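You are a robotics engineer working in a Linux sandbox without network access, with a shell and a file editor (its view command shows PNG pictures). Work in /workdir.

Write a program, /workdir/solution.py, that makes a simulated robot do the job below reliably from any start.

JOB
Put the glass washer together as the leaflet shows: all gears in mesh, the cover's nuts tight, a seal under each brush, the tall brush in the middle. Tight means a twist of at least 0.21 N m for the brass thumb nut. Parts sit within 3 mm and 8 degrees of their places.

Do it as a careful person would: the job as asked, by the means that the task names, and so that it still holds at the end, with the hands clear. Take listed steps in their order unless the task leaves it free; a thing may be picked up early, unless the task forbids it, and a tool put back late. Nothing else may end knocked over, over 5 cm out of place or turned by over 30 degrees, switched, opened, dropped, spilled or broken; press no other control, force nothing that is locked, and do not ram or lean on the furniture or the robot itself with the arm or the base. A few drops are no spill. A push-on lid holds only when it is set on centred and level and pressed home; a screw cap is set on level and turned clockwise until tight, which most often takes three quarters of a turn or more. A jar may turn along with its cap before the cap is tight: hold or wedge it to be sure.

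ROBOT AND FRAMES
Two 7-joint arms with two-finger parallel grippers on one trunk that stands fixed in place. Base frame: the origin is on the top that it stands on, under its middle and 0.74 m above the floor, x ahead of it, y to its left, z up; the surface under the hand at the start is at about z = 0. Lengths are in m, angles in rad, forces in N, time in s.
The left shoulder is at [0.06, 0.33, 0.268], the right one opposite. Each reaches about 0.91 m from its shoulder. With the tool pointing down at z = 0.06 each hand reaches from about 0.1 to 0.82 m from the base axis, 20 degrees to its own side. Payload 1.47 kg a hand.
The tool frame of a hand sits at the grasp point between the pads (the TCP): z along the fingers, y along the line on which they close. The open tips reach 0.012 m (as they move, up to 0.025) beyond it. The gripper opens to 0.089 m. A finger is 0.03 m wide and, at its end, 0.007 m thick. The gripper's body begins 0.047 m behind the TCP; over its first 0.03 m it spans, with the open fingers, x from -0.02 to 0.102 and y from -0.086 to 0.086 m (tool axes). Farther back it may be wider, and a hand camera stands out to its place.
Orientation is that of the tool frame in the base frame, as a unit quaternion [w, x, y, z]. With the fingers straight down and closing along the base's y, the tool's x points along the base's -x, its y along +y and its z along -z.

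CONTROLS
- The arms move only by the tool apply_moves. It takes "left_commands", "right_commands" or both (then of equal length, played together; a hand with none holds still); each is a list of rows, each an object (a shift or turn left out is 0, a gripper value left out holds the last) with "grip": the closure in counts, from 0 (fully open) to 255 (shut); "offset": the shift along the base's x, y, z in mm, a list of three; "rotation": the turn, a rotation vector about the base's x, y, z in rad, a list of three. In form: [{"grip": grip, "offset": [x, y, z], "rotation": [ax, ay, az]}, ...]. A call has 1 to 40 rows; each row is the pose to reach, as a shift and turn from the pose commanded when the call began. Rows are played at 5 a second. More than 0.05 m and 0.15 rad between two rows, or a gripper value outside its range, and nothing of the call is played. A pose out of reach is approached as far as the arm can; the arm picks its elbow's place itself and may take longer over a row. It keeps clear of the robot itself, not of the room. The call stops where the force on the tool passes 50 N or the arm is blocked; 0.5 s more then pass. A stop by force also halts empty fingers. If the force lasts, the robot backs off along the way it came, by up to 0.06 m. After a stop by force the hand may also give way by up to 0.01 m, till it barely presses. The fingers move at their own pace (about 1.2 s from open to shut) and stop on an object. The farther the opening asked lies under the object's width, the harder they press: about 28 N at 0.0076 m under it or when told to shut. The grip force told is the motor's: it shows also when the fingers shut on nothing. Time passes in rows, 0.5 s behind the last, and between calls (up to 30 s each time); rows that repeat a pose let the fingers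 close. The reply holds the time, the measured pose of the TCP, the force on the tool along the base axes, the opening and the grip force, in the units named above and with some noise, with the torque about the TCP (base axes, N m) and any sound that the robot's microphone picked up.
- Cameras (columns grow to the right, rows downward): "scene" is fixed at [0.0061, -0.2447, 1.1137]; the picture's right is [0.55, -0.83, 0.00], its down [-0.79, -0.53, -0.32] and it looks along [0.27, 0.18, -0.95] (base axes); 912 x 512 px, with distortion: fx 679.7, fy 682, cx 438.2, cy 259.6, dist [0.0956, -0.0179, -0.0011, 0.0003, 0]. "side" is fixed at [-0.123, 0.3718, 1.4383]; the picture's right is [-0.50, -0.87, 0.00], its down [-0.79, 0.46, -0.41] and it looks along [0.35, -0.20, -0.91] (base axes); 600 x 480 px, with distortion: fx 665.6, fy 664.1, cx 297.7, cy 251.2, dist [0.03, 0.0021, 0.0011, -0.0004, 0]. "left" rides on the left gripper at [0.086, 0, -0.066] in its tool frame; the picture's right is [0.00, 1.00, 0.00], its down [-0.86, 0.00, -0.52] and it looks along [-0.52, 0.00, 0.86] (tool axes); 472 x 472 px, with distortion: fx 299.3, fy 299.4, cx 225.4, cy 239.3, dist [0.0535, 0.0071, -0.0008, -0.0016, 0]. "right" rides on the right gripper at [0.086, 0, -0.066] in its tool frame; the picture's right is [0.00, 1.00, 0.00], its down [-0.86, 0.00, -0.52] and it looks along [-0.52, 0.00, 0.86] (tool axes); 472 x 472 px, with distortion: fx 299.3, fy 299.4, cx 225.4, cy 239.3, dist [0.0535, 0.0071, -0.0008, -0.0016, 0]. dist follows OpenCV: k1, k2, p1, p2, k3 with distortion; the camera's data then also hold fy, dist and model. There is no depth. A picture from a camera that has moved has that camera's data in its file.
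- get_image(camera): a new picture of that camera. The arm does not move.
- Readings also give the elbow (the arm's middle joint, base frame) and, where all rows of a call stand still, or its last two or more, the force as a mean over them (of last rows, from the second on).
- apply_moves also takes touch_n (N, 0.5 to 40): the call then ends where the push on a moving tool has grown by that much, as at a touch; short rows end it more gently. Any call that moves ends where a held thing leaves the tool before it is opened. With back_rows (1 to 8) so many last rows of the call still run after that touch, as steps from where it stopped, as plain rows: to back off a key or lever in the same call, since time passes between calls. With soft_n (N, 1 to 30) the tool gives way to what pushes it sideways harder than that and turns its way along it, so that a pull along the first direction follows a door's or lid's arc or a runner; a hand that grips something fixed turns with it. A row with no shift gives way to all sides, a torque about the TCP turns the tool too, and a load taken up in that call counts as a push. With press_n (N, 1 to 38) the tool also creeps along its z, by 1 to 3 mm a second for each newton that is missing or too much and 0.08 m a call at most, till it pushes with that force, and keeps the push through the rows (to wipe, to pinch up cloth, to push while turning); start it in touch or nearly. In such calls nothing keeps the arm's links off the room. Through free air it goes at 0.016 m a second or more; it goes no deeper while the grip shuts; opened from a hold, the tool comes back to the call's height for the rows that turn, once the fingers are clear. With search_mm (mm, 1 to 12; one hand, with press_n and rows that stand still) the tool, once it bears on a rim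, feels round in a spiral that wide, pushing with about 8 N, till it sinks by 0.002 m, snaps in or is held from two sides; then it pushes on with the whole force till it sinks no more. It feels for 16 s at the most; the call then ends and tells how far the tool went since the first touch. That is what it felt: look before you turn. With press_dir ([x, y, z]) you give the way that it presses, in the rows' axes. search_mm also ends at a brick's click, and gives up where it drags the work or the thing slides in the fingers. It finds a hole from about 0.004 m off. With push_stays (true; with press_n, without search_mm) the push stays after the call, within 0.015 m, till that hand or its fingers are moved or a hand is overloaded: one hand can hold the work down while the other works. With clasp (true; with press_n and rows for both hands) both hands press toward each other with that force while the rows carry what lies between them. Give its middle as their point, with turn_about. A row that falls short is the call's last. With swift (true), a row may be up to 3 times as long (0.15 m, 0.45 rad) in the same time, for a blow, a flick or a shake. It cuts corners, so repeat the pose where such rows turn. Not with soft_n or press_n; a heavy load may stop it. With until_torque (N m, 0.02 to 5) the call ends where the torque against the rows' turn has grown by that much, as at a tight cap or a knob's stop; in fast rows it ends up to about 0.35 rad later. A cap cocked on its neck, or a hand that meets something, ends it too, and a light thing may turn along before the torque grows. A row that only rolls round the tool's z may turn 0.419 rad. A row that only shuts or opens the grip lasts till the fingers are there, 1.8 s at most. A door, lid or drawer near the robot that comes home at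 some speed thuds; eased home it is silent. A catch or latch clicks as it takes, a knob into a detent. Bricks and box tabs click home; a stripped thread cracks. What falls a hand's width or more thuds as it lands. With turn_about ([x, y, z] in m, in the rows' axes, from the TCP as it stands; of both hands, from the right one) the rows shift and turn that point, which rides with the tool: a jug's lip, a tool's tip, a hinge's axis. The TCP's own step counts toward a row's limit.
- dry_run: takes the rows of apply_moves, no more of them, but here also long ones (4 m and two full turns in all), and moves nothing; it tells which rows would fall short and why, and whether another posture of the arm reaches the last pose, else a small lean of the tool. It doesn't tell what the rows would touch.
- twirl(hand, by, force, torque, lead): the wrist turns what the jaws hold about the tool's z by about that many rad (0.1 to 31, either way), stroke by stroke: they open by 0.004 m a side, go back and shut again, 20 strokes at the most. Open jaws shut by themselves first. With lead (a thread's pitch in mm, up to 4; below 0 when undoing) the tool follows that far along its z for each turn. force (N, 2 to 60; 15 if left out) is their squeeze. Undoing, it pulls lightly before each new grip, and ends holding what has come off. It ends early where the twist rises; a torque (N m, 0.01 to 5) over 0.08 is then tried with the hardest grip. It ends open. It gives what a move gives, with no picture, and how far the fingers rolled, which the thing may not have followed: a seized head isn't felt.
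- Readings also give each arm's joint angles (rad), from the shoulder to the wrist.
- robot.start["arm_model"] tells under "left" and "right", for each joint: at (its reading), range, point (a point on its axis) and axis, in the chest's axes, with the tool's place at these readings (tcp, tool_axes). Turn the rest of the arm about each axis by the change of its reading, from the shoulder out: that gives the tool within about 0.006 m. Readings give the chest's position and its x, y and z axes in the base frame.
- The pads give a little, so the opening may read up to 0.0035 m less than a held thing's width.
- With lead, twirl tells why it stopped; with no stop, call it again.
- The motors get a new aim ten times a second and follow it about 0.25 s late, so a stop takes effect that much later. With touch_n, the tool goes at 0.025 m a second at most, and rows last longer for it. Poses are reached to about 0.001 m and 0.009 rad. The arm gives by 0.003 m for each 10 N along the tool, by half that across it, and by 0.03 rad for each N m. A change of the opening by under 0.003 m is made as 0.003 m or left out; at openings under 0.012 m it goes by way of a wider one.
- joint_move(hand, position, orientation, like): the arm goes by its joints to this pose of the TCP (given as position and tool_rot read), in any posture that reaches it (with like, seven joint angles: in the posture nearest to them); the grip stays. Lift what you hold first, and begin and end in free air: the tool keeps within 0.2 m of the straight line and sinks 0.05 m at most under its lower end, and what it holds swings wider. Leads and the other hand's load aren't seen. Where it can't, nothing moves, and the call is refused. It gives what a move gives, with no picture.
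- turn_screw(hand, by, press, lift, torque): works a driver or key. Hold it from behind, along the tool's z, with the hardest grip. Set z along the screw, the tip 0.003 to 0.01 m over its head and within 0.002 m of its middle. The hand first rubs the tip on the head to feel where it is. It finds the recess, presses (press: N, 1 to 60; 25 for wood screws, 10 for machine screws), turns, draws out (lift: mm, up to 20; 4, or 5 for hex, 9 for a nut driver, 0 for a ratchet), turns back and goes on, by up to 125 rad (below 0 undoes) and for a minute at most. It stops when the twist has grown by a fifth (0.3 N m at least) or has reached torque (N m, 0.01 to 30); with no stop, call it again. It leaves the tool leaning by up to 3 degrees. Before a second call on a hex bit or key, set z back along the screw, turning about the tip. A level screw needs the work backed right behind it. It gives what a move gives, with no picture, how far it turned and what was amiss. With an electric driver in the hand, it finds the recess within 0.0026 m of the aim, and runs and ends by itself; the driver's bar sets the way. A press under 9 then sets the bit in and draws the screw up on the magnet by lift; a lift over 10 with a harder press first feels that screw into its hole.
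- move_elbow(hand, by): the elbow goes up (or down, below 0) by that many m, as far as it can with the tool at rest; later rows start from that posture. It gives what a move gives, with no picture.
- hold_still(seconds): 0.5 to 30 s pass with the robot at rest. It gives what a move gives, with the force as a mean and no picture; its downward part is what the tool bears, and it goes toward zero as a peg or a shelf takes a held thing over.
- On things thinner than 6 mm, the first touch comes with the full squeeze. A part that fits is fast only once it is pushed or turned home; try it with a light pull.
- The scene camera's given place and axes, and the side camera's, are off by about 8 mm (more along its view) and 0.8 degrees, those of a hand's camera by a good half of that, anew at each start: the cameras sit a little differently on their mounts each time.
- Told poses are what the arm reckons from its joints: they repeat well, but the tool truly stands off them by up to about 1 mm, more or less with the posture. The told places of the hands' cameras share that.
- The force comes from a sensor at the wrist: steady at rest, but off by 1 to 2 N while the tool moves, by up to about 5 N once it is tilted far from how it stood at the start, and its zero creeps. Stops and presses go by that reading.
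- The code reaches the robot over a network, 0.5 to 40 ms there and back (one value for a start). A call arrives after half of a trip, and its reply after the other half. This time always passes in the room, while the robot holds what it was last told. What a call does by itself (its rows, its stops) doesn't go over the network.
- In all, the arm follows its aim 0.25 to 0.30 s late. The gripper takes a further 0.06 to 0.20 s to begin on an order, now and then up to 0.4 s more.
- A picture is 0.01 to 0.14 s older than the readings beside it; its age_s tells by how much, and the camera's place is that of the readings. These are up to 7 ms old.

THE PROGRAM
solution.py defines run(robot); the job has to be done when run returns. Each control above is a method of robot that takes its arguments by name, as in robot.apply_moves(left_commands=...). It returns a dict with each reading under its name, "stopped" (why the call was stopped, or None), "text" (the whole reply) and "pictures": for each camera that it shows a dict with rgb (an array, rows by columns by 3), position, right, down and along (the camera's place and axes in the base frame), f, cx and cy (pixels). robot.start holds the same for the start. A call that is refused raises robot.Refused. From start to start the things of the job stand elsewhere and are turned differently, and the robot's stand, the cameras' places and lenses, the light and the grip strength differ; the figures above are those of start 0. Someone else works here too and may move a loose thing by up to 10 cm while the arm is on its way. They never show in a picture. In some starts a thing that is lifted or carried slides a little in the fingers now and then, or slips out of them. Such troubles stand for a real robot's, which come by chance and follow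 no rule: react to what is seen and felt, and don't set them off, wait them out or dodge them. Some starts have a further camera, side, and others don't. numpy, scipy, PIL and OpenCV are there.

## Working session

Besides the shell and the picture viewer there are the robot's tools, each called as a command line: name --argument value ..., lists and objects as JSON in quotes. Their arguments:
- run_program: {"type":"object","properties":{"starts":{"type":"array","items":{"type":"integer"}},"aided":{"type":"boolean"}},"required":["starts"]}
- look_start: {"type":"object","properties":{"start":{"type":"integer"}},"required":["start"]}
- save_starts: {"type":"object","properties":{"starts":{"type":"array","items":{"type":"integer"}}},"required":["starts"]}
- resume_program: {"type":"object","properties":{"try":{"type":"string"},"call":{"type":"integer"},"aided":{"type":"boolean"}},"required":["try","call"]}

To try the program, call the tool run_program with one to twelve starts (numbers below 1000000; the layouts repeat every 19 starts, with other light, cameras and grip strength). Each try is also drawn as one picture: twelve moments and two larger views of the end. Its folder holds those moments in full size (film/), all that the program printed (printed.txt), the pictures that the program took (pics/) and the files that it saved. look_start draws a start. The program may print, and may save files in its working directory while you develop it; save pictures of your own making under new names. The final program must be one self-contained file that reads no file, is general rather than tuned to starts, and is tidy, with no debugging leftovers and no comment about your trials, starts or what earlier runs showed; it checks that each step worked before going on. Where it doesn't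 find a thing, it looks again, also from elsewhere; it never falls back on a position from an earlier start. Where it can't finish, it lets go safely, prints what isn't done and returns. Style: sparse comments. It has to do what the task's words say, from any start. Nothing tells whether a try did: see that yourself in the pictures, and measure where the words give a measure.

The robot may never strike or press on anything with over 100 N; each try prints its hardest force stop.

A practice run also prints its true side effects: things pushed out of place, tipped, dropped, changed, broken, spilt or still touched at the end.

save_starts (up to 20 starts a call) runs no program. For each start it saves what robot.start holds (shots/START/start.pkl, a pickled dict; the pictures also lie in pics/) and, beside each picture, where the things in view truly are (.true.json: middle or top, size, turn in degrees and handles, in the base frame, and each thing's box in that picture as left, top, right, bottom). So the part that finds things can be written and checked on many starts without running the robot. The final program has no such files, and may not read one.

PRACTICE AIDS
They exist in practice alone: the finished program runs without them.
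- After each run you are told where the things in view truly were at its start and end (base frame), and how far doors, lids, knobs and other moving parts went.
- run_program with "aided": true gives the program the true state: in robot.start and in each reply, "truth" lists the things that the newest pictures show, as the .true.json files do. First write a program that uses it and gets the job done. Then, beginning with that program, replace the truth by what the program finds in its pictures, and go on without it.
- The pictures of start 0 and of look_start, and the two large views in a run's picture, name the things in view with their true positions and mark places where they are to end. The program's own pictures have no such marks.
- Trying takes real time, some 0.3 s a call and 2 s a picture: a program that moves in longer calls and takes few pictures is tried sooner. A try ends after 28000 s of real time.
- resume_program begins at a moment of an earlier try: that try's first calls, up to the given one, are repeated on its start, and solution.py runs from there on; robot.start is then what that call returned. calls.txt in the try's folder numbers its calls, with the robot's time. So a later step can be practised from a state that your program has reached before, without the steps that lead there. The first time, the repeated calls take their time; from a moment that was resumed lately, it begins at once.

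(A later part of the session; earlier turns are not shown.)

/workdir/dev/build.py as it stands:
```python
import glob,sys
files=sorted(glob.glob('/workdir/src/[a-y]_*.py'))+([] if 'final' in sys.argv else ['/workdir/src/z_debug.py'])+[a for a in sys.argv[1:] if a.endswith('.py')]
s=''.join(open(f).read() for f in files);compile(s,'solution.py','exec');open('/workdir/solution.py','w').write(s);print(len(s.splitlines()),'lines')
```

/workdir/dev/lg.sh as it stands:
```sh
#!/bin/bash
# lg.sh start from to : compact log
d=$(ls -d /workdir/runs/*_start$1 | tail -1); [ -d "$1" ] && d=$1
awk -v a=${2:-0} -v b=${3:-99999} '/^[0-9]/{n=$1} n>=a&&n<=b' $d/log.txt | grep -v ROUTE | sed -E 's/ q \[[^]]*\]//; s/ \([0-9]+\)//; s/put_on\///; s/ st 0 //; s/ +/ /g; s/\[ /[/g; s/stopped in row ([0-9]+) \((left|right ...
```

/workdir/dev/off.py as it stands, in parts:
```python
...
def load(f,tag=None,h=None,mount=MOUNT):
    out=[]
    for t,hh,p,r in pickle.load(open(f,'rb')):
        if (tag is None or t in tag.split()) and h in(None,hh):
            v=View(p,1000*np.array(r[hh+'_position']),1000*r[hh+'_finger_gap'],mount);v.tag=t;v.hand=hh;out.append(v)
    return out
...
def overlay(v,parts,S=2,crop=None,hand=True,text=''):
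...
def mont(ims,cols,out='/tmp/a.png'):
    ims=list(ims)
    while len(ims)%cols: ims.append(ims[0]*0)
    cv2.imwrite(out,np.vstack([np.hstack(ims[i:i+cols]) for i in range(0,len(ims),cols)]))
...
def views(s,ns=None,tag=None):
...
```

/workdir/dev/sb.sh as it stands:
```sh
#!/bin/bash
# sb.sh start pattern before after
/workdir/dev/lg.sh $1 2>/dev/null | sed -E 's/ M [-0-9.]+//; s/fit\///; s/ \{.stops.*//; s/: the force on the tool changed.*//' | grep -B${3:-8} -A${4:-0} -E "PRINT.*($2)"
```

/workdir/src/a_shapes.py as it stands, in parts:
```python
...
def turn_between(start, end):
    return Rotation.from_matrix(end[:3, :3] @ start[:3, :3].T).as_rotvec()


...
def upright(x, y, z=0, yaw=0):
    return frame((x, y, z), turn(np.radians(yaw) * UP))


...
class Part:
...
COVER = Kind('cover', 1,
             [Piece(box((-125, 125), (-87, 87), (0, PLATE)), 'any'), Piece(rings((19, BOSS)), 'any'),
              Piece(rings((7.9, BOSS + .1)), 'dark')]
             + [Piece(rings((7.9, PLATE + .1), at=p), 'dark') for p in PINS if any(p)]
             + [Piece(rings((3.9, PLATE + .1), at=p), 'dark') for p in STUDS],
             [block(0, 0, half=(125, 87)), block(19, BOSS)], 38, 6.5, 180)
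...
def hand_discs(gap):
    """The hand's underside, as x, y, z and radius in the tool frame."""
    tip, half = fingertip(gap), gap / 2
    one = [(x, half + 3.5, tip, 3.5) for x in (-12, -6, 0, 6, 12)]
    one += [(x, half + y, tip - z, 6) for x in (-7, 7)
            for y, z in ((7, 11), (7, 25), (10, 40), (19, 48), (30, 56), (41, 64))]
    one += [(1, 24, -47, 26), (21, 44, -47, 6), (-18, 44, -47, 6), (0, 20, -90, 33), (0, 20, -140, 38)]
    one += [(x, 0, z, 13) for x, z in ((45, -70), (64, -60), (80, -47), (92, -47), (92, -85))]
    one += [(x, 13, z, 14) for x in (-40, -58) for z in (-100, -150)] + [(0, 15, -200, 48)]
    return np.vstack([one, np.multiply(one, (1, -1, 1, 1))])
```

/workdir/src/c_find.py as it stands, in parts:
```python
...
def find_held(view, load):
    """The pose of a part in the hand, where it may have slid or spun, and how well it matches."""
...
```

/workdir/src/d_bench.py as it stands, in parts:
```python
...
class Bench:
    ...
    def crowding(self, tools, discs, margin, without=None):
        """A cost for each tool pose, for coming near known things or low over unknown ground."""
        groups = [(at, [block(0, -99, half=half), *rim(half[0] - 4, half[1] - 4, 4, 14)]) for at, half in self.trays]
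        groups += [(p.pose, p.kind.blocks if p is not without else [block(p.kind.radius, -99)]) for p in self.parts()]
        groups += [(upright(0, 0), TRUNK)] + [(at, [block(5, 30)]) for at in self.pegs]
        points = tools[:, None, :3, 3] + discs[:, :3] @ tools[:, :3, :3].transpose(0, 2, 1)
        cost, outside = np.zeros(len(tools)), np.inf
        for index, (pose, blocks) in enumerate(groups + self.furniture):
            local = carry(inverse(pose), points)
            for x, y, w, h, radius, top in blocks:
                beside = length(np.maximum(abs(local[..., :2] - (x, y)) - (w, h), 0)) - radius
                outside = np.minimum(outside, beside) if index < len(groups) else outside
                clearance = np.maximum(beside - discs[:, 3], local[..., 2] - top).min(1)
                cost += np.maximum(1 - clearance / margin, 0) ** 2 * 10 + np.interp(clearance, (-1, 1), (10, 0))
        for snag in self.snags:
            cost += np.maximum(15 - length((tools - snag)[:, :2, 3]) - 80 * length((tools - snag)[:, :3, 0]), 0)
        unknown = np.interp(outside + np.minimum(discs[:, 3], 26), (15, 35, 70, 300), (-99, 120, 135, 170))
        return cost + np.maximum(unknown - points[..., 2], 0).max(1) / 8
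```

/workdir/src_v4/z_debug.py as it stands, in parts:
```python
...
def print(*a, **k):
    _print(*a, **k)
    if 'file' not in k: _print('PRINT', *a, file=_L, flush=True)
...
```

```bash
cd /workdir/dev; grep -hE "PLAN.*seal" ../runs/021_start71/log.txt | tail -4; ./e <<'E'
sub('a_shapes.py','(0, 20, -90, 38)','(0, 20, -90, 33)')
sub('d_bench.py','cost += np.maximum(1 - clearance / margin, 0) ** 2 * 10','cost += np.maximum(1 - clearance / margin, 0) ** 2 * 10 + np.interp(clearance, (-1, 1), (10, 0))')
E
./py <<'E'
v=list(views(62,tag='insert').values());v=[x for x in v if x.load.kind is COVER][0];p0=find_held(v,v.load)[0]
for sp,sl in((7,0),(-13,5),(18,-9)):
    t=time.time();p,sh=find_held(v,Part(COVER,p0@upright(0,0,sl,sp)));print((p-p0)[:3,3],(1000*turn_between(p0,p)).round(),round(sh,2),round(time.time()-t,1))
E
export OMP_NUM_THREADS=1 OPENBLAS_NUM_THREADS=1; (timeout 500 python mock.py 11 14 16 1 4 7 8 9 10 2>&1 | sed -E 's/, array.*\)\)/)/; s/st130..-130//g' ) & (timeout 500 python mock.py 0 2 3 5 6 12 13 15 17 18 2>&1 | sed -E 's/, array.*\)\)/)/; s/st130..-130//g'); wait
```

```text
  PLAN right seal [349.15 -30.8    5.  ] [  8.91 -50.     0.  ]
  PLAN right seal [ 349.62 -250.54    5.  ] [27.54 40.    0.  ]
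  PLAN right seal [349.36 -31.13   5.  ] [  8.37 -50.     0.  ]
  PLAN right seal [ 349.62 -250.54    5.  ] [27.54 40.    0.  ]
[ 0.03  0.01 -0.03] [-0. -1. -0.] 0.79 1.0
[ 0.03  0.02 -0.02] [ 0. -1.  0.] 0.79 2.7
[-0.14 -0.04  0.16] [-0. -2. -4.] 0.71 5.6
11 25s [490. 556.] 690 599 (8, 'r', '-')   rSE(392,-169)h-178/0:11 rSE(397,-389)h56/15:18
14 23s [542. 488.] 793 490 (2, 'r', '-')   rSE(350,-31)h-45/0:17 rSE(349,-251)h44/0:17
16 23s [497. 548.] 534 706 (25, 'r', '-')   rSE(399,-501)h44/0:18
1 25s [629. 559.] 649 603 (25, 'r', '-')   rSE(387,-158)h-179/0:15 rSE(408,-377)h50/0:18
4 25s [490. 557.] 593 663 (0, 'r', 'cover')   rSE(336,-456)h44/0:17
7 26s [490. 539.] 691 557 (49, 'r', '-') !27v  st130..0 rSE(448,-343)h57/15:18
8 23s [490. 532.] 643 613 (20, 'r', '-')   rSE(425,-395)h58/15:18
9 23s [564. 499.] 734 495 (4, 'r', 'tall brush')  st20..-130 rSE(397,-288)h45/0:17
10 27s [538. 545.] 686 551 (5, 'r', 'nut') rPI(279,-326)h-23/0:18 st90..-130  rSE(348,-344)h43/0:18
0 23s [501. 537.] 663 610 (8, 'r', '-')   rSE(388,-402)h43/0:18
2 22s [490. 555.] 622 603 (19, 'r', '-') st90..-130  rSE(412,-387)h48/0:17
3 27s [512. 493.] 746 503 (2, 'r', '-')   rSE(460,-281)h59/15:18 rTA(528,-266)h30/40:14
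5 21s [501. 602.] 530 702 (2, 'r', 'tall brush')   rSE(416,-253)h-38/0:15 rSE(442,-471)h51/0:17 rTA(510,-452)h0/40:11
6 23s [545. 490.] 783 490 (11, 'l', '-')   rSE(397,-252)h45/0:17
12 23s [512. 504.] 731 505 (3, 'r', 'tall brush')   rSE(382,-298)h44/0:17
13 26s [576. 502.] 751 507 (12, 'l', 'short brush') rPI(272,-279)h-20/0:16   rSE(342,-293)h47/0:19 !21v !17v
15 25s [528. 592.] 640 601 (24, 'r', 'seal') rPI(290,-371)h71/0:17  rNU(422,-240)h-55/-15:23 !23v st80..-130 rSE(360,-383)h48/0:16
17 22s [490. 553.] 638 606 (28, 'r', '-')   rSE(399,-401)h44/0:18
18 25s [490. 497.] 790 503 (3, 'r', 'nut')   rSE(426,-290)h62/15:18
```

```bash
cd /workdir; python dev/build.py
```

```text
1501 lines
```

run_program --starts '[76,78,79,81,83,84,85,96,106,109,110,111]'

```text
start 76: the program ran to its end; ended at 932 s after 624 calls; force stops 0; side effects: none; picture: runs/022_start76/film.png
truly, at the start (base frame, m): glass washer base middle [0.28, 0.054, 0.044], turned 173.0 degrees; gear cover middle [0.386, 0.338, 0.016], turned -85.0 degrees; orange drive pinion middle [0.319, -0.383, 0.013], turned -92.0 degrees; white brush gear middle [0.234, -0.194, 0.048], turned -92.0 degrees; shaft seal middle [0.394, -0.182, 0.01], turned -92.0 degrees; short brush middle [0.219, 0.416, 0.06], turned -85.0 degrees; white brush gear middle [0.232, -0.287, 0.048], turned -92.0 degrees; shaft seal middle [0.393, -0.237, 0.01], turned -92.0 degrees; short brush middle [0.227, 0.324, 0.06], turned -85.0 degrees; white brush gear middle [0.229, -0.38, 0.048], turned -92.0 degrees; shaft seal middle [0.392, -0.292, 0.01], turned -92.0 degrees; short brush middle [0.235, 0.233, 0.06], turned -85.0 degrees; white brush gear middle [0.324, -0.197, 0.048], turned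 -92.0 degrees; shaft seal middle [0.39, -0.347, 0.01], turned -92.0 degrees; short brush middle [0.464, -0.194, 0.06], turned -92.0 degrees; white brush gear middle [0.322, -0.29, 0.048], turned -92.0 degrees
truly, at the end (base frame, m): glass washer base middle [0.28, 0.054, 0.044], turned 173.0 degrees; gear cover middle [0.281, 0.053, 0.079], turned 173.0 degrees; orange drive pinion middle [0.187, 0.024, 0.058], turned -90.0 degrees; white brush gear middle [0.245, 0.1, 0.093], turned -32.0 degrees; shaft seal middle [0.326, 0.09, 0.078], turned 143.0 degrees; short brush middle [0.245, 0.1, 0.138], turned 178.0 degrees; white brush gear middle [0.316, 0.008, 0.093], turned -59.0 degrees; shaft seal middle [0.317, 0.008, 0.078], turned -6.0 degrees; short brush middle [0.326, 0.09, 0.138], turned 178.0 degrees; white brush gear middle [0.235, 0.018, 0.093], turned -27.0 degrees; shaft seal middle [0.281, 0.054, 0.094], turned -38.0 degrees; short brush middle [0.234, 0.019, 0.138], turned -152.0 degrees; white brush gear middle [0.326, 0.09, 0.093], turned -60.0 degrees; shaft seal middle [0.235, 0.019, 0.078], turned -39.0 degrees; short brush middle [0.316, 0.008, 0.138], turned -158.0 degrees; white brush gear middle [0.281, 0.054, 0.093], turned -31.0 degrees
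Setback: the hand met something at the seal
sim 932 s, real 2302 s, cpu 55 s

start 78: the program ran to its end; ended at 926 s after 654 calls; force stops 0; side effects: none; picture: runs/022_start78/film.png
truly, at the start (base frame, m): glass washer base middle [0.273, 0.015, 0.044], turned 5.0 degrees; gear cover middle [0.409, 0.307, 0.016], turned -90.0 degrees; orange drive pinion middle [0.342, -0.374, 0.013], turned -87.0 degrees; white brush gear middle [0.242, -0.193, 0.048], turned -87.0 degrees; shaft seal middle [0.401, -0.167, 0.01], turned -87.0 degrees; short brush middle [0.209, 0.431, 0.06], turned 123.0 degrees; white brush gear middle [0.247, -0.286, 0.048], turned -87.0 degrees; shaft seal middle [0.404, -0.222, 0.01], turned -87.0 degrees; short brush middle [0.249, 0.307, 0.06], turned -90.0 degrees; white brush gear middle [0.203, -0.474, 0.043], turned -127.0 degrees; shaft seal middle [0.407, -0.277, 0.01], turned -87.0 degrees; short brush middle [0.249, 0.215, 0.06], turned -90.0 degrees; white brush gear middle [0.332, -0.188, 0.048], turned -87.0 degrees; shaft seal middle [0.41, -0.332, 0.01], turned -87.0 degrees; short brush middle [0.471, -0.173, 0.06], turned -87.0 degrees; white brush gear middle [0.337, -0.281, 0.048], turned -87.0 degrees
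truly, at the end (base frame, m): glass washer base middle [0.273, 0.015, 0.044], turned 5.0 degrees; gear cover middle [0.274, 0.014, 0.079], turned -175.0 degrees; orange drive pinion middle [0.359, 0.063, 0.058], turned 104.0 degrees; white brush gear middle [0.236, -0.029, 0.093], turned -20.0 degrees; shaft seal middle [0.236, -0.029, 0.078], turned 157.0 degrees; short brush middle [0.311, 0.06, 0.138], turned 8.0 degrees; white brush gear middle [0.273, 0.015, 0.093], turned -13.0 degrees; shaft seal middle [0.229, 0.053, 0.078], turned -10.0 degrees; short brush middle [0.229, 0.053, 0.138], turned -145.0 degrees; white brush gear middle [0.311, 0.06, 0.093], turned -80.0 degrees; shaft seal middle [0.273, 0.016, 0.094], turned -6.0 degrees; short brush middle [0.317, -0.022, 0.138], turned -115.0 degrees; white brush gear middle [0.317, -0.023, 0.093], turned -52.0 degrees; shaft seal middle [0.311, 0.06, 0.078], turned -28.0 degrees; short brush middle [0.235, -0.029, 0.138], turned -55.0 degrees; white brush gear middle [0.229, 0.053, 0.093], turned -22.0 degrees
sim 926 s, real 2579 s, cpu 53 s

start 79: the program ran to its end; ended at 905 s after 611 calls; force stops 0; side effects: none; picture: runs/022_start79/film.png
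truly, at the start (base frame, m): glass washer base middle [0.321, 0.128, 0.044], turned -160.0 degrees; gear cover middle [0.398, 0.428, 0.016], turned -91.0 degrees; orange drive pinion middle [0.389, -0.27, 0.013], turned -85.0 degrees; white brush gear middle [0.284, -0.092, 0.048], turned -85.0 degrees; shaft seal middle [0.442, -0.062, 0.01], turned -85.0 degrees; short brush middle [0.154, 0.519, 0.055], turned -20.0 degrees; white brush gear middle [0.292, -0.185, 0.048], turned -85.0 degrees; shaft seal middle [0.447, -0.117, 0.01], turned -85.0 degrees; short brush middle [0.238, 0.43, 0.06], turned -91.0 degrees; white brush gear middle [0.252, -0.383, 0.043], turned -102.0 degrees; shaft seal middle [0.451, -0.172, 0.01], turned -85.0 degrees; short brush middle [0.237, 0.338, 0.06], turned -91.0 degrees; white brush gear middle [0.374, -0.085, 0.048], turned -85.0 degrees; shaft seal middle [0.455, -0.227, 0.01], turned -85.0 degrees; short brush middle [0.513, -0.067, 0.06], turned -85.0 degrees; white brush gear middle [0.381, -0.177, 0.048], turned -85.0 degrees
truly, at the end (base frame, m): glass washer base middle [0.321, 0.127, 0.044], turned -160.0 degrees; gear cover middle [0.322, 0.127, 0.079], turned -160.0 degrees; orange drive pinion middle [0.251, 0.058, 0.058], turned -108.0 degrees; white brush gear middle [0.345, 0.18, 0.093], turned -68.0 degrees; shaft seal middle [0.346, 0.181, 0.078], turned 146.0 degrees; short brush middle [0.345, 0.18, 0.138], turned -90.0 degrees; white brush gear middle [0.321, 0.128, 0.093], turned -59.0 degrees; shaft seal middle [0.374, 0.104, 0.078], turned -65.0 degrees; short brush middle [0.268, 0.152, 0.138], turned -131.0 degrees; white brush gear middle [0.297, 0.075, 0.093], turned -62.0 degrees;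 shaft seal middle [0.322, 0.128, 0.094], turned -57.0 degrees; short brush middle [0.374, 0.103, 0.138], turned 139.0 degrees; white brush gear middle [0.268, 0.152, 0.093], turned -39.0 degrees; shaft seal middle [0.297, 0.075, 0.078], turned -16.0 degrees; short brush middle [0.297, 0.074, 0.138], turned 175.0 degrees; white brush gear middle [0.374, 0.103, 0.093], turned -63.0 degrees
sim 905 s, real 2367 s, cpu 57 s

start 81: the program ran to its end; ended at 899 s after 634 calls; force stops 0; side effects: none; picture: runs/022_start81/film.png
truly, at the start (base frame, m): glass washer base middle [0.28, -0.069, 0.044], turned 15.0 degrees; gear cover middle [0.419, 0.213, 0.016], turned -89.0 degrees; orange drive pinion middle [0.371, -0.463, 0.013], turned -83.0 degrees; white brush gear middle [0.259, -0.288, 0.048], turned -83.0 degrees; shaft seal middle [0.416, -0.253, 0.01], turned -83.0 degrees; short brush middle [0.12, 0.211, 0.055], turned 5.0 degrees; white brush gear middle [0.27, -0.381, 0.048], turned -83.0 degrees; shaft seal middle [0.423, -0.307, 0.01], turned -83.0 degrees; short brush middle [0.259, 0.211, 0.06], turned -89.0 degrees; white brush gear middle [0.156, -0.517, 0.043], turned -168.0 degrees; shaft seal middle [0.429, -0.362, 0.01], turned -83.0 degrees; short brush middle [0.26, 0.119, 0.06], turned -89.0 degrees; white brush gear middle [0.349, -0.278, 0.048], turned -83.0 degrees; shaft seal middle [0.436, -0.417, 0.01], turned -83.0 degrees; short brush middle [0.487, -0.254, 0.06], turned -83.0 degrees; white brush gear middle [0.36, -0.37, 0.048], turned -83.0 degrees
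truly, at the end (base frame, m): glass washer base middle [0.28, -0.069, 0.044], turned 15.0 degrees; gear cover middle [0.281, -0.07, 0.079], turned -165.0 degrees; orange drive pinion middle [0.356, -0.006, 0.058], turned -68.0 degrees; white brush gear middle [0.251, -0.119, 0.093], turned -38.0 degrees; shaft seal middle [0.251, -0.119, 0.078], turned 144.0 degrees; short brush middle [0.23, -0.04, 0.138], turned -10.0 degrees; white brush gear middle [0.28, -0.069, 0.093], turned -8.0 degrees; shaft seal middle [0.231, -0.04, 0.078], turned 8.0 degrees; short brush middle [0.309, -0.019, 0.138], turned -104.0 degrees; white brush gear middle [0.309, -0.019, 0.093], turned -94.0 degrees; shaft seal middle [0.28, -0.069, 0.094], turned -31.0 degrees; short brush middle [0.33, -0.098, 0.138], turned -74.0 degrees; white brush gear middle [0.33, -0.098, 0.093], turned -36.0 degrees; shaft seal middle [0.309, -0.019, 0.078], turned -54.0 degrees; short brush middle [0.251, -0.12, 0.138], turned -38.0 degrees; white brush gear middle [0.23, -0.04, 0.093], turned -37.0 degrees
Setback: the gear is not where it was seen
sim 899 s, real 2299 s, cpu 61 s

start 83: the program ran to its end; ended at 942 s after 672 calls; force stops 0; side effects: none; picture: runs/022_start83/film.png
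truly, at the start (base frame, m): glass washer base middle [0.389, 0.051, 0.044], turned 0.0 degrees; gear cover middle [0.399, 0.37, 0.016], turned -87.0 degrees; orange drive pinion middle [0.378, -0.329, 0.013], turned -87.0 degrees; white brush gear middle [0.279, -0.148, 0.048], turned -87.0 degrees; shaft seal middle [0.438, -0.123, 0.01], turned -87.0 degrees; short brush middle [0.156, 0.38, 0.055], turned -102.0 degrees; white brush gear middle [0.284, -0.241, 0.048], turned -87.0 degrees; shaft seal middle [0.441, -0.178, 0.01], turned -87.0 degrees; short brush middle [0.239, 0.362, 0.06], turned -87.0 degrees; white brush gear middle [0.172, -0.398, 0.043], turned 70.0 degrees; shaft seal middle [0.444, -0.233, 0.01], turned -87.0 degrees; short brush middle [0.244, 0.27, 0.06], turned -87.0 degrees; white brush gear middle [0.369, -0.143, 0.048], turned -87.0 degrees; shaft seal middle [0.446, -0.288, 0.01], turned -87.0 degrees; short brush middle [0.509, -0.13, 0.06], turned -87.0 degrees; white brush gear middle [0.374, -0.236, 0.048], turned -87.0 degrees
truly, at the end (base frame, m): glass washer base middle [0.389, 0.051, 0.044], turned 0.0 degrees; gear cover middle [0.389, 0.05, 0.079], turned 180.0 degrees; orange drive pinion middle [0.479, 0.091, 0.058], turned -88.0 degrees; white brush gear middle [0.348, 0.01, 0.093], turned -53.0 degrees; shaft seal middle [0.348, 0.01, 0.078], turned 146.0 degrees; short brush middle [0.349, 0.092, 0.138], turned 107.0 degrees; white brush gear middle [0.389, 0.051, 0.093], turned -25.0 degrees; shaft seal middle [0.349, 0.093, 0.078], turned -12.0 degrees; short brush middle [0.43, 0.091, 0.138], turned 123.0 degrees; white brush gear middle [0.43, 0.091, 0.093], turned 161.0 degrees; shaft seal middle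 [0.39, 0.051, 0.094], turned -28.0 degrees; short brush middle [0.348, 0.01, 0.138], turned -178.0 degrees; white brush gear middle [0.43, 0.009, 0.093], turned -82.0 degrees; shaft seal middle [0.431, 0.092, 0.078], turned -59.0 degrees; short brush middle [0.43, 0.01, 0.138], turned -178.0 degrees; white brush gear middle [0.348, 0.092, 0.093], turned -23.0 degrees
Setback: the seal is not in the hand as it should be
sim 942 s, real 2507 s, cpu 55 s

start 84: the program ran to its end; ended at 808 s after 542 calls; force stops 0; side effects: none; picture: runs/022_start84/film.png
truly, at the start (base frame, m): glass washer base middle [0.292, 0.034, 0.044], turned -16.0 degrees; gear cover middle [0.4, 0.325, 0.016], turned -91.0 degrees; orange drive pinion middle [0.355, -0.383, 0.013], turned -87.0 degrees; white brush gear middle [0.254, -0.203, 0.048], turned -87.0 degrees; shaft seal middle [0.412, -0.177, 0.01], turned -87.0 degrees; short brush middle [0.213, 0.439, 0.06], turned 94.0 degrees; white brush gear middle [0.259, -0.296, 0.048], turned -87.0 degrees; shaft seal middle [0.416, -0.231, 0.01], turned -87.0 degrees; short brush middle [0.24, 0.328, 0.06], turned -91.0 degrees; white brush gear middle [0.265, -0.389, 0.048], turned -87.0 degrees; shaft seal middle [0.419, -0.286, 0.01], turned -87.0 degrees; short brush middle [0.238, 0.236, 0.06], turned -91.0 degrees; white brush gear middle [0.344, -0.198, 0.048], turned -87.0 degrees; shaft seal middle [0.422, -0.341, 0.01], turned -87.0 degrees; short brush middle [0.483, -0.182, 0.06], turned -87.0 degrees; white brush gear middle [0.349, -0.29, 0.048], turned -87.0 degrees
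truly, at the end (base frame, m): glass washer base middle [0.292, 0.034, 0.044], turned -16.0 degrees; gear cover middle [0.4, 0.21, 0.051], turned -131.0 degrees; orange drive pinion middle [0.39, 0.048, 0.058], turned 81.0 degrees; white brush gear middle [0.242, 0.006, 0.093], turned -10.0 degrees; shaft seal middle [0.412, -0.177, 0.01], turned -87.0 degrees; short brush middle [0.213, 0.439, 0.06], turned 94.0 degrees; white brush gear middle [0.293, 0.034, 0.093], turned -41.0 degrees; shaft seal middle [0.416, -0.231, 0.01], turned -87.0 degrees; short brush middle [0.24, 0.328, 0.06], turned -91.0 degrees; white brush gear middle [0.343, 0.061, 0.093], turned -5.0 degrees; shaft seal middle [0.419, -0.286, 0.01], turned -87.0 degrees; short brush middle [0.238, 0.236, 0.06], turned -91.0 degrees; white brush gear middle [0.32, -0.017, 0.093], turned -70.0 degrees; shaft seal middle [0.422, -0.341, 0.01], turned -87.0 degrees; short brush middle [0.483, -0.182, 0.06], turned -87.0 degrees; white brush gear middle [0.265, 0.084, 0.093], turned -9.0 degrees
Setback: the cover slipped out of the hand
Setback: no cover is in sight
Setback: no cover is in sight
Setback: no cover is in sight
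Setback: no cover is in sight
Setback: no cover is in sight
Setback: no cover is in sight
Not done: cover, nut, nut, seal, seal, seal, seal, seal, short brush, short brush, short brush, short brush, tall brush
sim 808 s, real 1196 s, cpu 241 s

start 85: the program ran to its end; ended at 933 s after 649 calls; force stops 0; side effects: none; picture: runs/022_start85/film.png
truly, at the start (base frame, m): glass washer base middle [0.274, 0.153, 0.044], turned 177.0 degrees; gear cover middle [0.415, 0.419, 0.016], turned -90.0 degrees; orange drive pinion middle [0.327, -0.272, 0.013], turned -89.0 degrees; white brush gear middle [0.235, -0.087, 0.048], turned -89.0 degrees; shaft seal middle [0.395, -0.068, 0.01], turned -89.0 degrees; white brush gear middle [0.236, -0.18, 0.048], turned -89.0 degrees; shaft seal middle [0.395, -0.123, 0.01], turned -89.0 degrees; short brush middle [0.255, 0.419, 0.06], turned -90.0 degrees; white brush gear middle [0.227, -0.385, 0.043], turned -106.0 degrees; shaft seal middle [0.396, -0.178, 0.01], turned -89.0 degrees; short brush middle [0.255, 0.327, 0.06], turned -90.0 degrees; white brush gear middle [0.325, -0.086, 0.048], turned -89.0 degrees; shaft seal middle [0.397, -0.233, 0.01], turned -89.0 degrees; short brush middle [0.465, -0.077, 0.06], turned -89.0 degrees; white brush gear middle [0.326, -0.179, 0.048], turned -89.0 degrees; shaft seal middle [0.397, -0.288, 0.01], turned -89.0 degrees
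truly, at the end (base frame, m): glass washer base middle [0.273, 0.152, 0.044], turned 177.0 degrees; gear cover middle [0.274, 0.152, 0.079], turned 177.0 degrees; short brush middle [0.235, 0.196, 0.138], turned 100.0 degrees; white brush gear middle [0.273, 0.152, 0.093], turned -22.0 degrees; short brush middle [0.316, 0.192, 0.138], turned -123.0 degrees; shaft seal middle [0.273, 0.153, 0.094], turned -31.0 degrees; short brush middle [0.23, 0.114, 0.138], turned -154.0 degrees; white brush gear middle [0.234, 0.196, 0.093], turned -62.0 degrees; short brush middle [0.312, 0.11, 0.138], turned -62.0 degrees; shaft seal middle [0.235, 0.196, 0.078], turned -69.0 degrees; tall brush middle [0.273, 0.152, 0.174], turned -92.0 degrees; brass thumb nut middle [0.17, 0.157, 0.081], turned 36.0 degrees; brass thumb nut middle [0.376, 0.148, 0.081], turned 18.0 degrees; blue t-shirt middle [0.478, -0.456, 0.049], its own corners (two of the hem, then the upper outer ends) [[0.596, -0.46, 0.007], [0.453, -0.471, 0.006], [0.594, -0.392, 0.006], [0.551, -0.52, 0.006]], the middle of its top edge [0.341, -0.434, 0.009], 12% lying open; washer cover tray middle [0.355, 0.419, 0.015], turned -90.0 degrees; laundry basket middle [0.475, -0.454, 0.04], turned -90.0 degrees
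sim 933 s, real 2540 s, cpu 56 s

start 96: the program ran to its end; ended at 920 s after 629 calls; force stops 0; side effects: none; picture: runs/022_start96/film.png
truly, at the start (base frame, m): glass washer base middle [0.307, 0.024, 0.044], turned 163.0 degrees; gear cover middle [0.418, 0.332, 0.016], turned -89.0 degrees; orange drive pinion middle [0.337, -0.367, 0.013], turned -84.0 degrees; white brush gear middle [0.228, -0.192, 0.048], turned -84.0 degrees; shaft seal middle [0.386, -0.158, 0.01], turned -84.0 degrees; short brush middle [0.256, 0.42, 0.06], turned -89.0 degrees; white brush gear middle [0.238, -0.284, 0.048], turned -84.0 degrees; shaft seal middle [0.392, -0.213, 0.01], turned -84.0 degrees; short brush middle [0.258, 0.328, 0.06], turned -89.0 degrees; white brush gear middle [0.165, -0.435, 0.043], turned -6.0 degrees; shaft seal middle [0.397, -0.268, 0.01], turned -84.0 degrees; short brush middle [0.261, 0.236, 0.06], turned -89.0 degrees; white brush gear middle [0.318, -0.182, 0.048], turned -84.0 degrees; shaft seal middle [0.403, -0.322, 0.01], turned -84.0 degrees; short brush middle [0.457, -0.161, 0.06], turned -84.0 degrees; white brush gear middle [0.328, -0.275, 0.048], turned -84.0 degrees
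truly, at the end (base frame, m): glass washer base middle [0.307, 0.024, 0.044], turned 163.0 degrees; gear cover middle [0.306, 0.024, 0.079], turned 163.0 degrees; orange drive pinion middle [0.209, 0.011, 0.058], turned -100.0 degrees; white brush gear middle [0.358, 0.052, 0.093], turned -39.0 degrees; shaft seal middle [0.279, 0.076, 0.078], turned 139.0 degrees; short brush middle [0.279, 0.075, 0.138], turned -135.0 degrees; white brush gear middle [0.307, 0.024, 0.093], turned -42.0 degrees; short brush middle [0.357, 0.052, 0.138], turned -105.0 degrees; white brush gear middle [0.255, -0.003, 0.093], turned 55.0 degrees; shaft seal middle [0.307, 0.024, 0.094], turned -40.0 degrees; short brush middle [0.255, -0.003, 0.138], turned -105.0 degrees; white brush gear middle [0.279, 0.075, 0.093], turned -40.0 degrees; shaft seal middle [0.255, -0.003, 0.078], turned -41.0 degrees; short brush middle [0.333, -0.028, 0.138], turned -131.0 degrees; white brush gear middle [0.334, -0.027, 0.093], turned -40.0 degrees; shaft seal middle [0.358, 0.052, 0.078], turned -71.0 degrees
sim 920 s, real 2492 s, cpu 51 s

start 106: the program ran to its end; ended at 953 s after 653 calls; force stops 0; side effects: none; picture: runs/022_start106/film.png
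truly, at the start (base frame, m): glass washer base middle [0.366, 0.013, 0.044], turned -90.0 degrees; gear cover middle [0.398, 0.358, 0.016], turned -81.0 degrees; orange drive pinion middle [0.327, -0.374, 0.013], turned -89.0 degrees; white brush gear middle [0.232, -0.191, 0.048], turned -89.0 degrees; shaft seal middle [0.392, -0.17, 0.01], turned -89.0 degrees; short brush middle [0.204, 0.399, 0.06], turned -157.0 degrees; white brush gear middle [0.235, -0.284, 0.048], turned -89.0 degrees; shaft seal middle [0.393, -0.225, 0.01], turned -89.0 degrees; short brush middle [0.24, 0.333, 0.06], turned -81.0 degrees; white brush gear middle [0.221, -0.476, 0.043], turned 134.0 degrees; shaft seal middle [0.395, -0.28, 0.01], turned -89.0 degrees; short brush middle [0.254, 0.242, 0.06], turned -81.0 degrees; white brush gear middle [0.322, -0.188, 0.048], turned -89.0 degrees; shaft seal middle [0.396, -0.335, 0.01], turned -89.0 degrees; short brush middle [0.462, -0.178, 0.06], turned -89.0 degrees; white brush gear middle [0.325, -0.281, 0.048], turned -89.0 degrees
truly, at the end (base frame, m): glass washer base middle [0.366, 0.013, 0.044], turned -90.0 degrees; gear cover middle [0.367, 0.012, 0.079], turned -90.0 degrees; short brush middle [0.407, 0.054, 0.138], turned 23.0 degrees; white brush gear middle [0.367, 0.012, 0.093], turned 12.0 degrees; shaft seal middle [0.408, 0.054, 0.078], turned -28.0 degrees; short brush middle [0.325, 0.053, 0.138], turned -170.0 degrees; shaft seal middle [0.367, 0.012, 0.094], turned -26.0 degrees; short brush middle [0.408, -0.028, 0.138], turned 159.0 degrees; short brush middle [0.325, -0.029, 0.138], turned -148.0 degrees; white brush gear middle [0.407, 0.054, 0.093], turned -24.0 degrees; tall brush middle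 [0.366, 0.012, 0.174], turned 31.0 degrees; brass thumb nut middle [0.367, -0.09, 0.081], turned 21.0 degrees; brass thumb nut middle [0.366, 0.116, 0.081], turned 81.0 degrees; washer cover tray middle [0.339, 0.349, 0.015], turned -81.0 degrees; washer gear tray middle [0.35, -0.281, 0.015], turned -89.0 degrees; glass washer leaflet middle [0.646, 0.316, 0.133], turned -89.0 degrees
Setback: the gear is not where it was seen
sim 953 s, real 2526 s, cpu 75 s

start 109: the program ran to its end; ended at 965 s after 677 calls; force stops 0; side effects: none; picture: runs/022_start109/film.png
truly, at the start (base frame, m): glass washer base middle [0.293, 0.147, 0.044], turned -91.0 degrees; gear cover middle [0.366, 0.478, 0.016], turned -90.0 degrees; orange drive pinion middle [0.28, -0.234, 0.013], turned -90.0 degrees; white brush gear middle [0.19, -0.048, 0.048], turned -90.0 degrees; shaft seal middle [0.35, -0.031, 0.01], turned -90.0 degrees; short brush middle [0.018, 0.455, 0.055], turned -100.0 degrees; white brush gear middle [0.19, -0.141, 0.048], turned -90.0 degrees; shaft seal middle [0.35, -0.086, 0.01], turned -90.0 degrees; short brush middle [0.206, 0.478, 0.06], turned -90.0 degrees; white brush gear middle [0.19, -0.234, 0.048], turned -90.0 degrees; shaft seal middle [0.35, -0.141, 0.01], turned -90.0 degrees; short brush middle [0.206, 0.386, 0.06], turned -90.0 degrees; white brush gear middle [0.28, -0.048, 0.048], turned -90.0 degrees; shaft seal middle [0.35, -0.196, 0.01], turned -90.0 degrees; short brush middle [0.42, -0.041, 0.06], turned -90.0 degrees; white brush gear middle [0.28, -0.141, 0.048], turned -90.0 degrees
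truly, at the end (base frame, m): glass washer base middle [0.293, 0.147, 0.044], turned -91.0 degrees; gear cover middle [0.294, 0.147, 0.079], turned -91.0 degrees; orange drive pinion middle [0.332, 0.056, 0.058], turned 6.0 degrees; white brush gear middle [0.253, 0.189, 0.093], turned -91.0 degrees; shaft seal middle [0.253, 0.19, 0.078], turned -86.0 degrees; short brush middle [0.335, 0.187, 0.138], turned 109.0 degrees; white brush gear middle [0.293, 0.147, 0.093], turned -50.0 degrees; shaft seal middle [0.335, 0.188, 0.078], turned -90.0 degrees; short brush middle [0.253, 0.189, 0.138], turned -151.0 degrees; white brush gear middle [0.333, 0.105, 0.093], turned -55.0 degrees; shaft seal middle [0.293, 0.147, 0.094], turned -59.0 degrees; short brush middle [0.251, 0.107, 0.138], turned 179.0 degrees; white brush gear middle [0.251, 0.107, 0.093], turned -91.0 degrees; shaft seal middle [0.333, 0.105, 0.078], turned -23.0 degrees; short brush middle [0.333, 0.105, 0.138], turned -121.0 degrees; white brush gear middle [0.335, 0.187, 0.093], turned -56.0 degrees
Setback: the fingers missed the seal
Setback: the seal fell off its shaft
sim 965 s, real 2447 s, cpu 65 s

start 110: the program ran to its end; ended at 1063 s after 783 calls; force stops 0; side effects: none; picture: runs/022_start110/film.png
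truly, at the start (base frame, m): glass washer base middle [0.233, 0.019, 0.044], turned -176.0 degrees; gear cover middle [0.36, 0.308, 0.016], turned -95.0 degrees; orange drive pinion middle [0.29, -0.371, 0.013], turned -86.0 degrees; white brush gear middle [0.189, -0.191, 0.048], turned -86.0 degrees; shaft seal middle [0.347, -0.163, 0.01], turned -86.0 degrees; short brush middle [0.165, 0.419, 0.06], turned 84.0 degrees; white brush gear middle [0.195, -0.284, 0.048], turned -86.0 degrees; shaft seal middle [0.351, -0.218, 0.01], turned -86.0 degrees; short brush middle [0.201, 0.322, 0.06], turned -95.0 degrees; white brush gear middle [0.138, -0.483, 0.043], turned -62.0 degrees; shaft seal middle [0.354, -0.273, 0.01], turned -86.0 degrees; short brush middle [0.193, 0.23, 0.06], turned -95.0 degrees; white brush gear middle [0.278, -0.185, 0.048], turned -86.0 degrees; shaft seal middle [0.358, -0.328, 0.01], turned -86.0 degrees; short brush middle [0.418, -0.169, 0.06], turned -86.0 degrees; white brush gear middle [0.284, -0.278, 0.048], turned -86.0 degrees
truly, at the end (base frame, m): glass washer base middle [0.233, 0.019, 0.044], turned -176.0 degrees; gear cover middle [0.233, 0.017, 0.079], turned -176.0 degrees; orange drive pinion middle [0.147, -0.028, 0.058], turned -169.0 degrees; white brush gear middle [0.272, 0.062, 0.093], turned -49.0 degrees; shaft seal middle [0.272, 0.063, 0.078], turned -15.0 degrees; short brush middle [0.272, 0.062, 0.138], turned -2.0 degrees; white brush gear middle [0.233, 0.018, 0.093], turned -50.0 degrees; shaft seal middle [0.277, -0.019, 0.078], turned -4.0 degrees; short brush middle [0.19, 0.057, 0.138], turned -151.0 degrees; white brush gear middle [0.195, -0.025, 0.093], turned -105.0 degrees; shaft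 seal middle [0.233, 0.019, 0.094], turned -23.0 degrees; short brush middle [0.277, -0.019, 0.138], turned -121.0 degrees; white brush gear middle [0.19, 0.057, 0.093], turned -49.0 degrees; shaft seal middle [0.195, -0.025, 0.078], turned -23.0 degrees; short brush middle [0.195, -0.026, 0.138], turned -172.0 degrees; white brush gear middle [0.277, -0.02, 0.093], turned 10.0 degrees
Setback: the base is not in sight
Setback: the base is not in sight
Setback: the base is not in sight
Setback: the base is not in sight
Setback: the base is not in sight
Setback: the fingers missed the seal
sim 1063 s, real 2537 s, cpu 75 s

start 111: the program ran to its end; ended at 854 s after 600 calls; force stops 0; side effects: none; picture: runs/022_start111/film.png
truly, at the start (base frame, m): glass washer base middle [0.34, -0.074, 0.044], turned -95.0 degrees; gear cover middle [0.415, 0.219, 0.016], turned -90.0 degrees; orange drive pinion middle [0.33, -0.484, 0.013], turned -90.0 degrees; white brush gear middle [0.24, -0.298, 0.048], turned -90.0 degrees; shaft seal middle [0.4, -0.281, 0.01], turned -90.0 degrees; short brush middle [0.09, 0.207, 0.055], turned 55.0 degrees; white brush gear middle [0.24, -0.391, 0.048], turned -90.0 degrees; shaft seal middle [0.4, -0.336, 0.01], turned -90.0 degrees; short brush middle [0.283, 0.283, 0.06], turned 93.0 degrees; shaft seal middle [0.4, -0.391, 0.01], turned -90.0 degrees; short brush middle [0.255, 0.127, 0.06], turned -90.0 degrees; white brush gear middle [0.33, -0.298, 0.048], turned -90.0 degrees; shaft seal middle [0.4, -0.446, 0.01], turned -90.0 degrees; short brush middle [0.47, -0.291, 0.06], turned -90.0 degrees; white brush gear middle [0.33, -0.391, 0.048], turned -90.0 degrees; shaft seal middle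 [0.4, -0.501, 0.01], turned -90.0 degrees
truly, at the end (base frame, m): glass washer base middle [0.34, -0.074, 0.044], turned -95.0 degrees; gear cover middle [0.341, -0.075, 0.079], turned -95.0 degrees; orange drive pinion middle [0.373, -0.167, 0.058], turned 3.0 degrees; white brush gear middle [0.296, -0.111, 0.093], turned -28.0 degrees; shaft seal middle [0.303, -0.029, 0.078], turned 164.0 degrees; short brush middle [0.385, -0.037, 0.138], turned -39.0 degrees; white brush gear middle [0.385, -0.037, 0.093], turned 2.0 degrees; shaft seal middle [0.385, -0.037, 0.078], turned -38.0 degrees; short brush middle [0.302, -0.029, 0.138], turned 28.0 degrees; shaft seal middle [0.34, -0.075, 0.094], turned -35.0 degrees; short brush middle [0.295, -0.111, 0.138], turned -95.0 degrees; white brush gear middle [0.303, -0.03, 0.093], turned -28.0 degrees; shaft seal middle [0.378, -0.118, 0.078], turned -100.0 degrees; short brush middle [0.377, -0.119, 0.138], turned -65.0 degrees; white brush gear middle [0.34, -0.075, 0.093], turned -30.0 degrees; shaft seal middle [0.296, -0.111, 0.078], turned -97.0 degrees
Setback: the fingers missed the nut
sim 854 s, real 2135 s, cpu 55 s
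```

```bash
cd /workdir/dev; W=170 ./sb.sh 84 'cover slipped' 9 4; ./py <<'E'
V=views(84);ns=sorted(n for n in V if 'recover' in V[n].tag)
print(ns[:8])
ims=[overlay(V[n],[],S=1.5,hand=False,text=str(n)) for n in ns[:3]]
V=views(110);ns=sorted(V)
ims+=[overlay(V[n],[],S=1.5,hand=False,text=str(n)) for n in (ns[1],ns[3],ns[5])]
mont(ims,3)
E
```

```text
168 252.9 l fetch/take [400.7 325.4 79.8] h-0.9/-0.2 gap 46.8 g 0.0 F [-0.1 -0.1 -0.1] 
 MEASURE 169 cover slack 6 [399.87 325.27 5. ] moved [-0.86 -0.03] -0.07 share 0.91
 MEASURE 169 cover slack 18 [399.87 325.27 5. ] moved [-0.86 -0.03] -0.07 share 0.91
170 253.9 l fetch/take/settle [400. 325.5 75.3] h-0.9/-0.2 gap 46.8 g 0.0 F [-0.3 -0.1 -0.1] 
171 256.0 l fetch/take/lower [400. 325.3 36. ] h-0.9/-0.1 gap 46.8 g 0.1 F [0.1 -0.1 -0.4] 
172 257.4 l fetch/take/lift/grip [399.6 325.4 35.6] h-0.9/-0.2 gap 38.0 g 28.2 F [-0.2 1.1 0. ] 
173 259.1 l fetch/take/lift/rise [399.4 325.4 105.8] h-0.9/-0.2 gap 38.0 g 27.9 F [-0.2 0. -2.8] 
174 260.5 l insert/travel [398.8 325.5 190.3] h-0.9/-0.2 gap 38.0 g 27.5 F [-0.1 0.1 -2.9] 
175 262.0 l insert/travel [374. 149.7 190.7] h-60.5/-0.5 gap 0.0 g 14.4 F [1.3 1.8 -0.8]stopped (left hand): the held thing left the tool; the commanded pose i
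PRINT Setback: the cover slipped out of the hand
176 263.1 l recover/let_go/grip [373.6 151. 190.9] h-60.0/-0.4 gap 10.0 g 0.0 F [0. 0. -0.5] 
177 264.0 l recover/let_go/rise [374.3 151. 210.1] h-60.0/-0.4 gap 10.0 g 0.1 F [-0.3 0.2 -0.2] 
178 266.7 l recover/track_washer/overview/travel [313.5 32.8 285.4] h-0.2/10.1 gap 10.0 g 0.0 F [-0.1 0. -0.2] 
179 268.6 l recover/track_washer/overview/travel [312.6 32.8 285. ] h-0.2/10.1 gap 88.8 g 0.0 F [-0.2 -0.2 -0.1] 
[181, 184, 187, 190, 193, 196, 199, 204]
```

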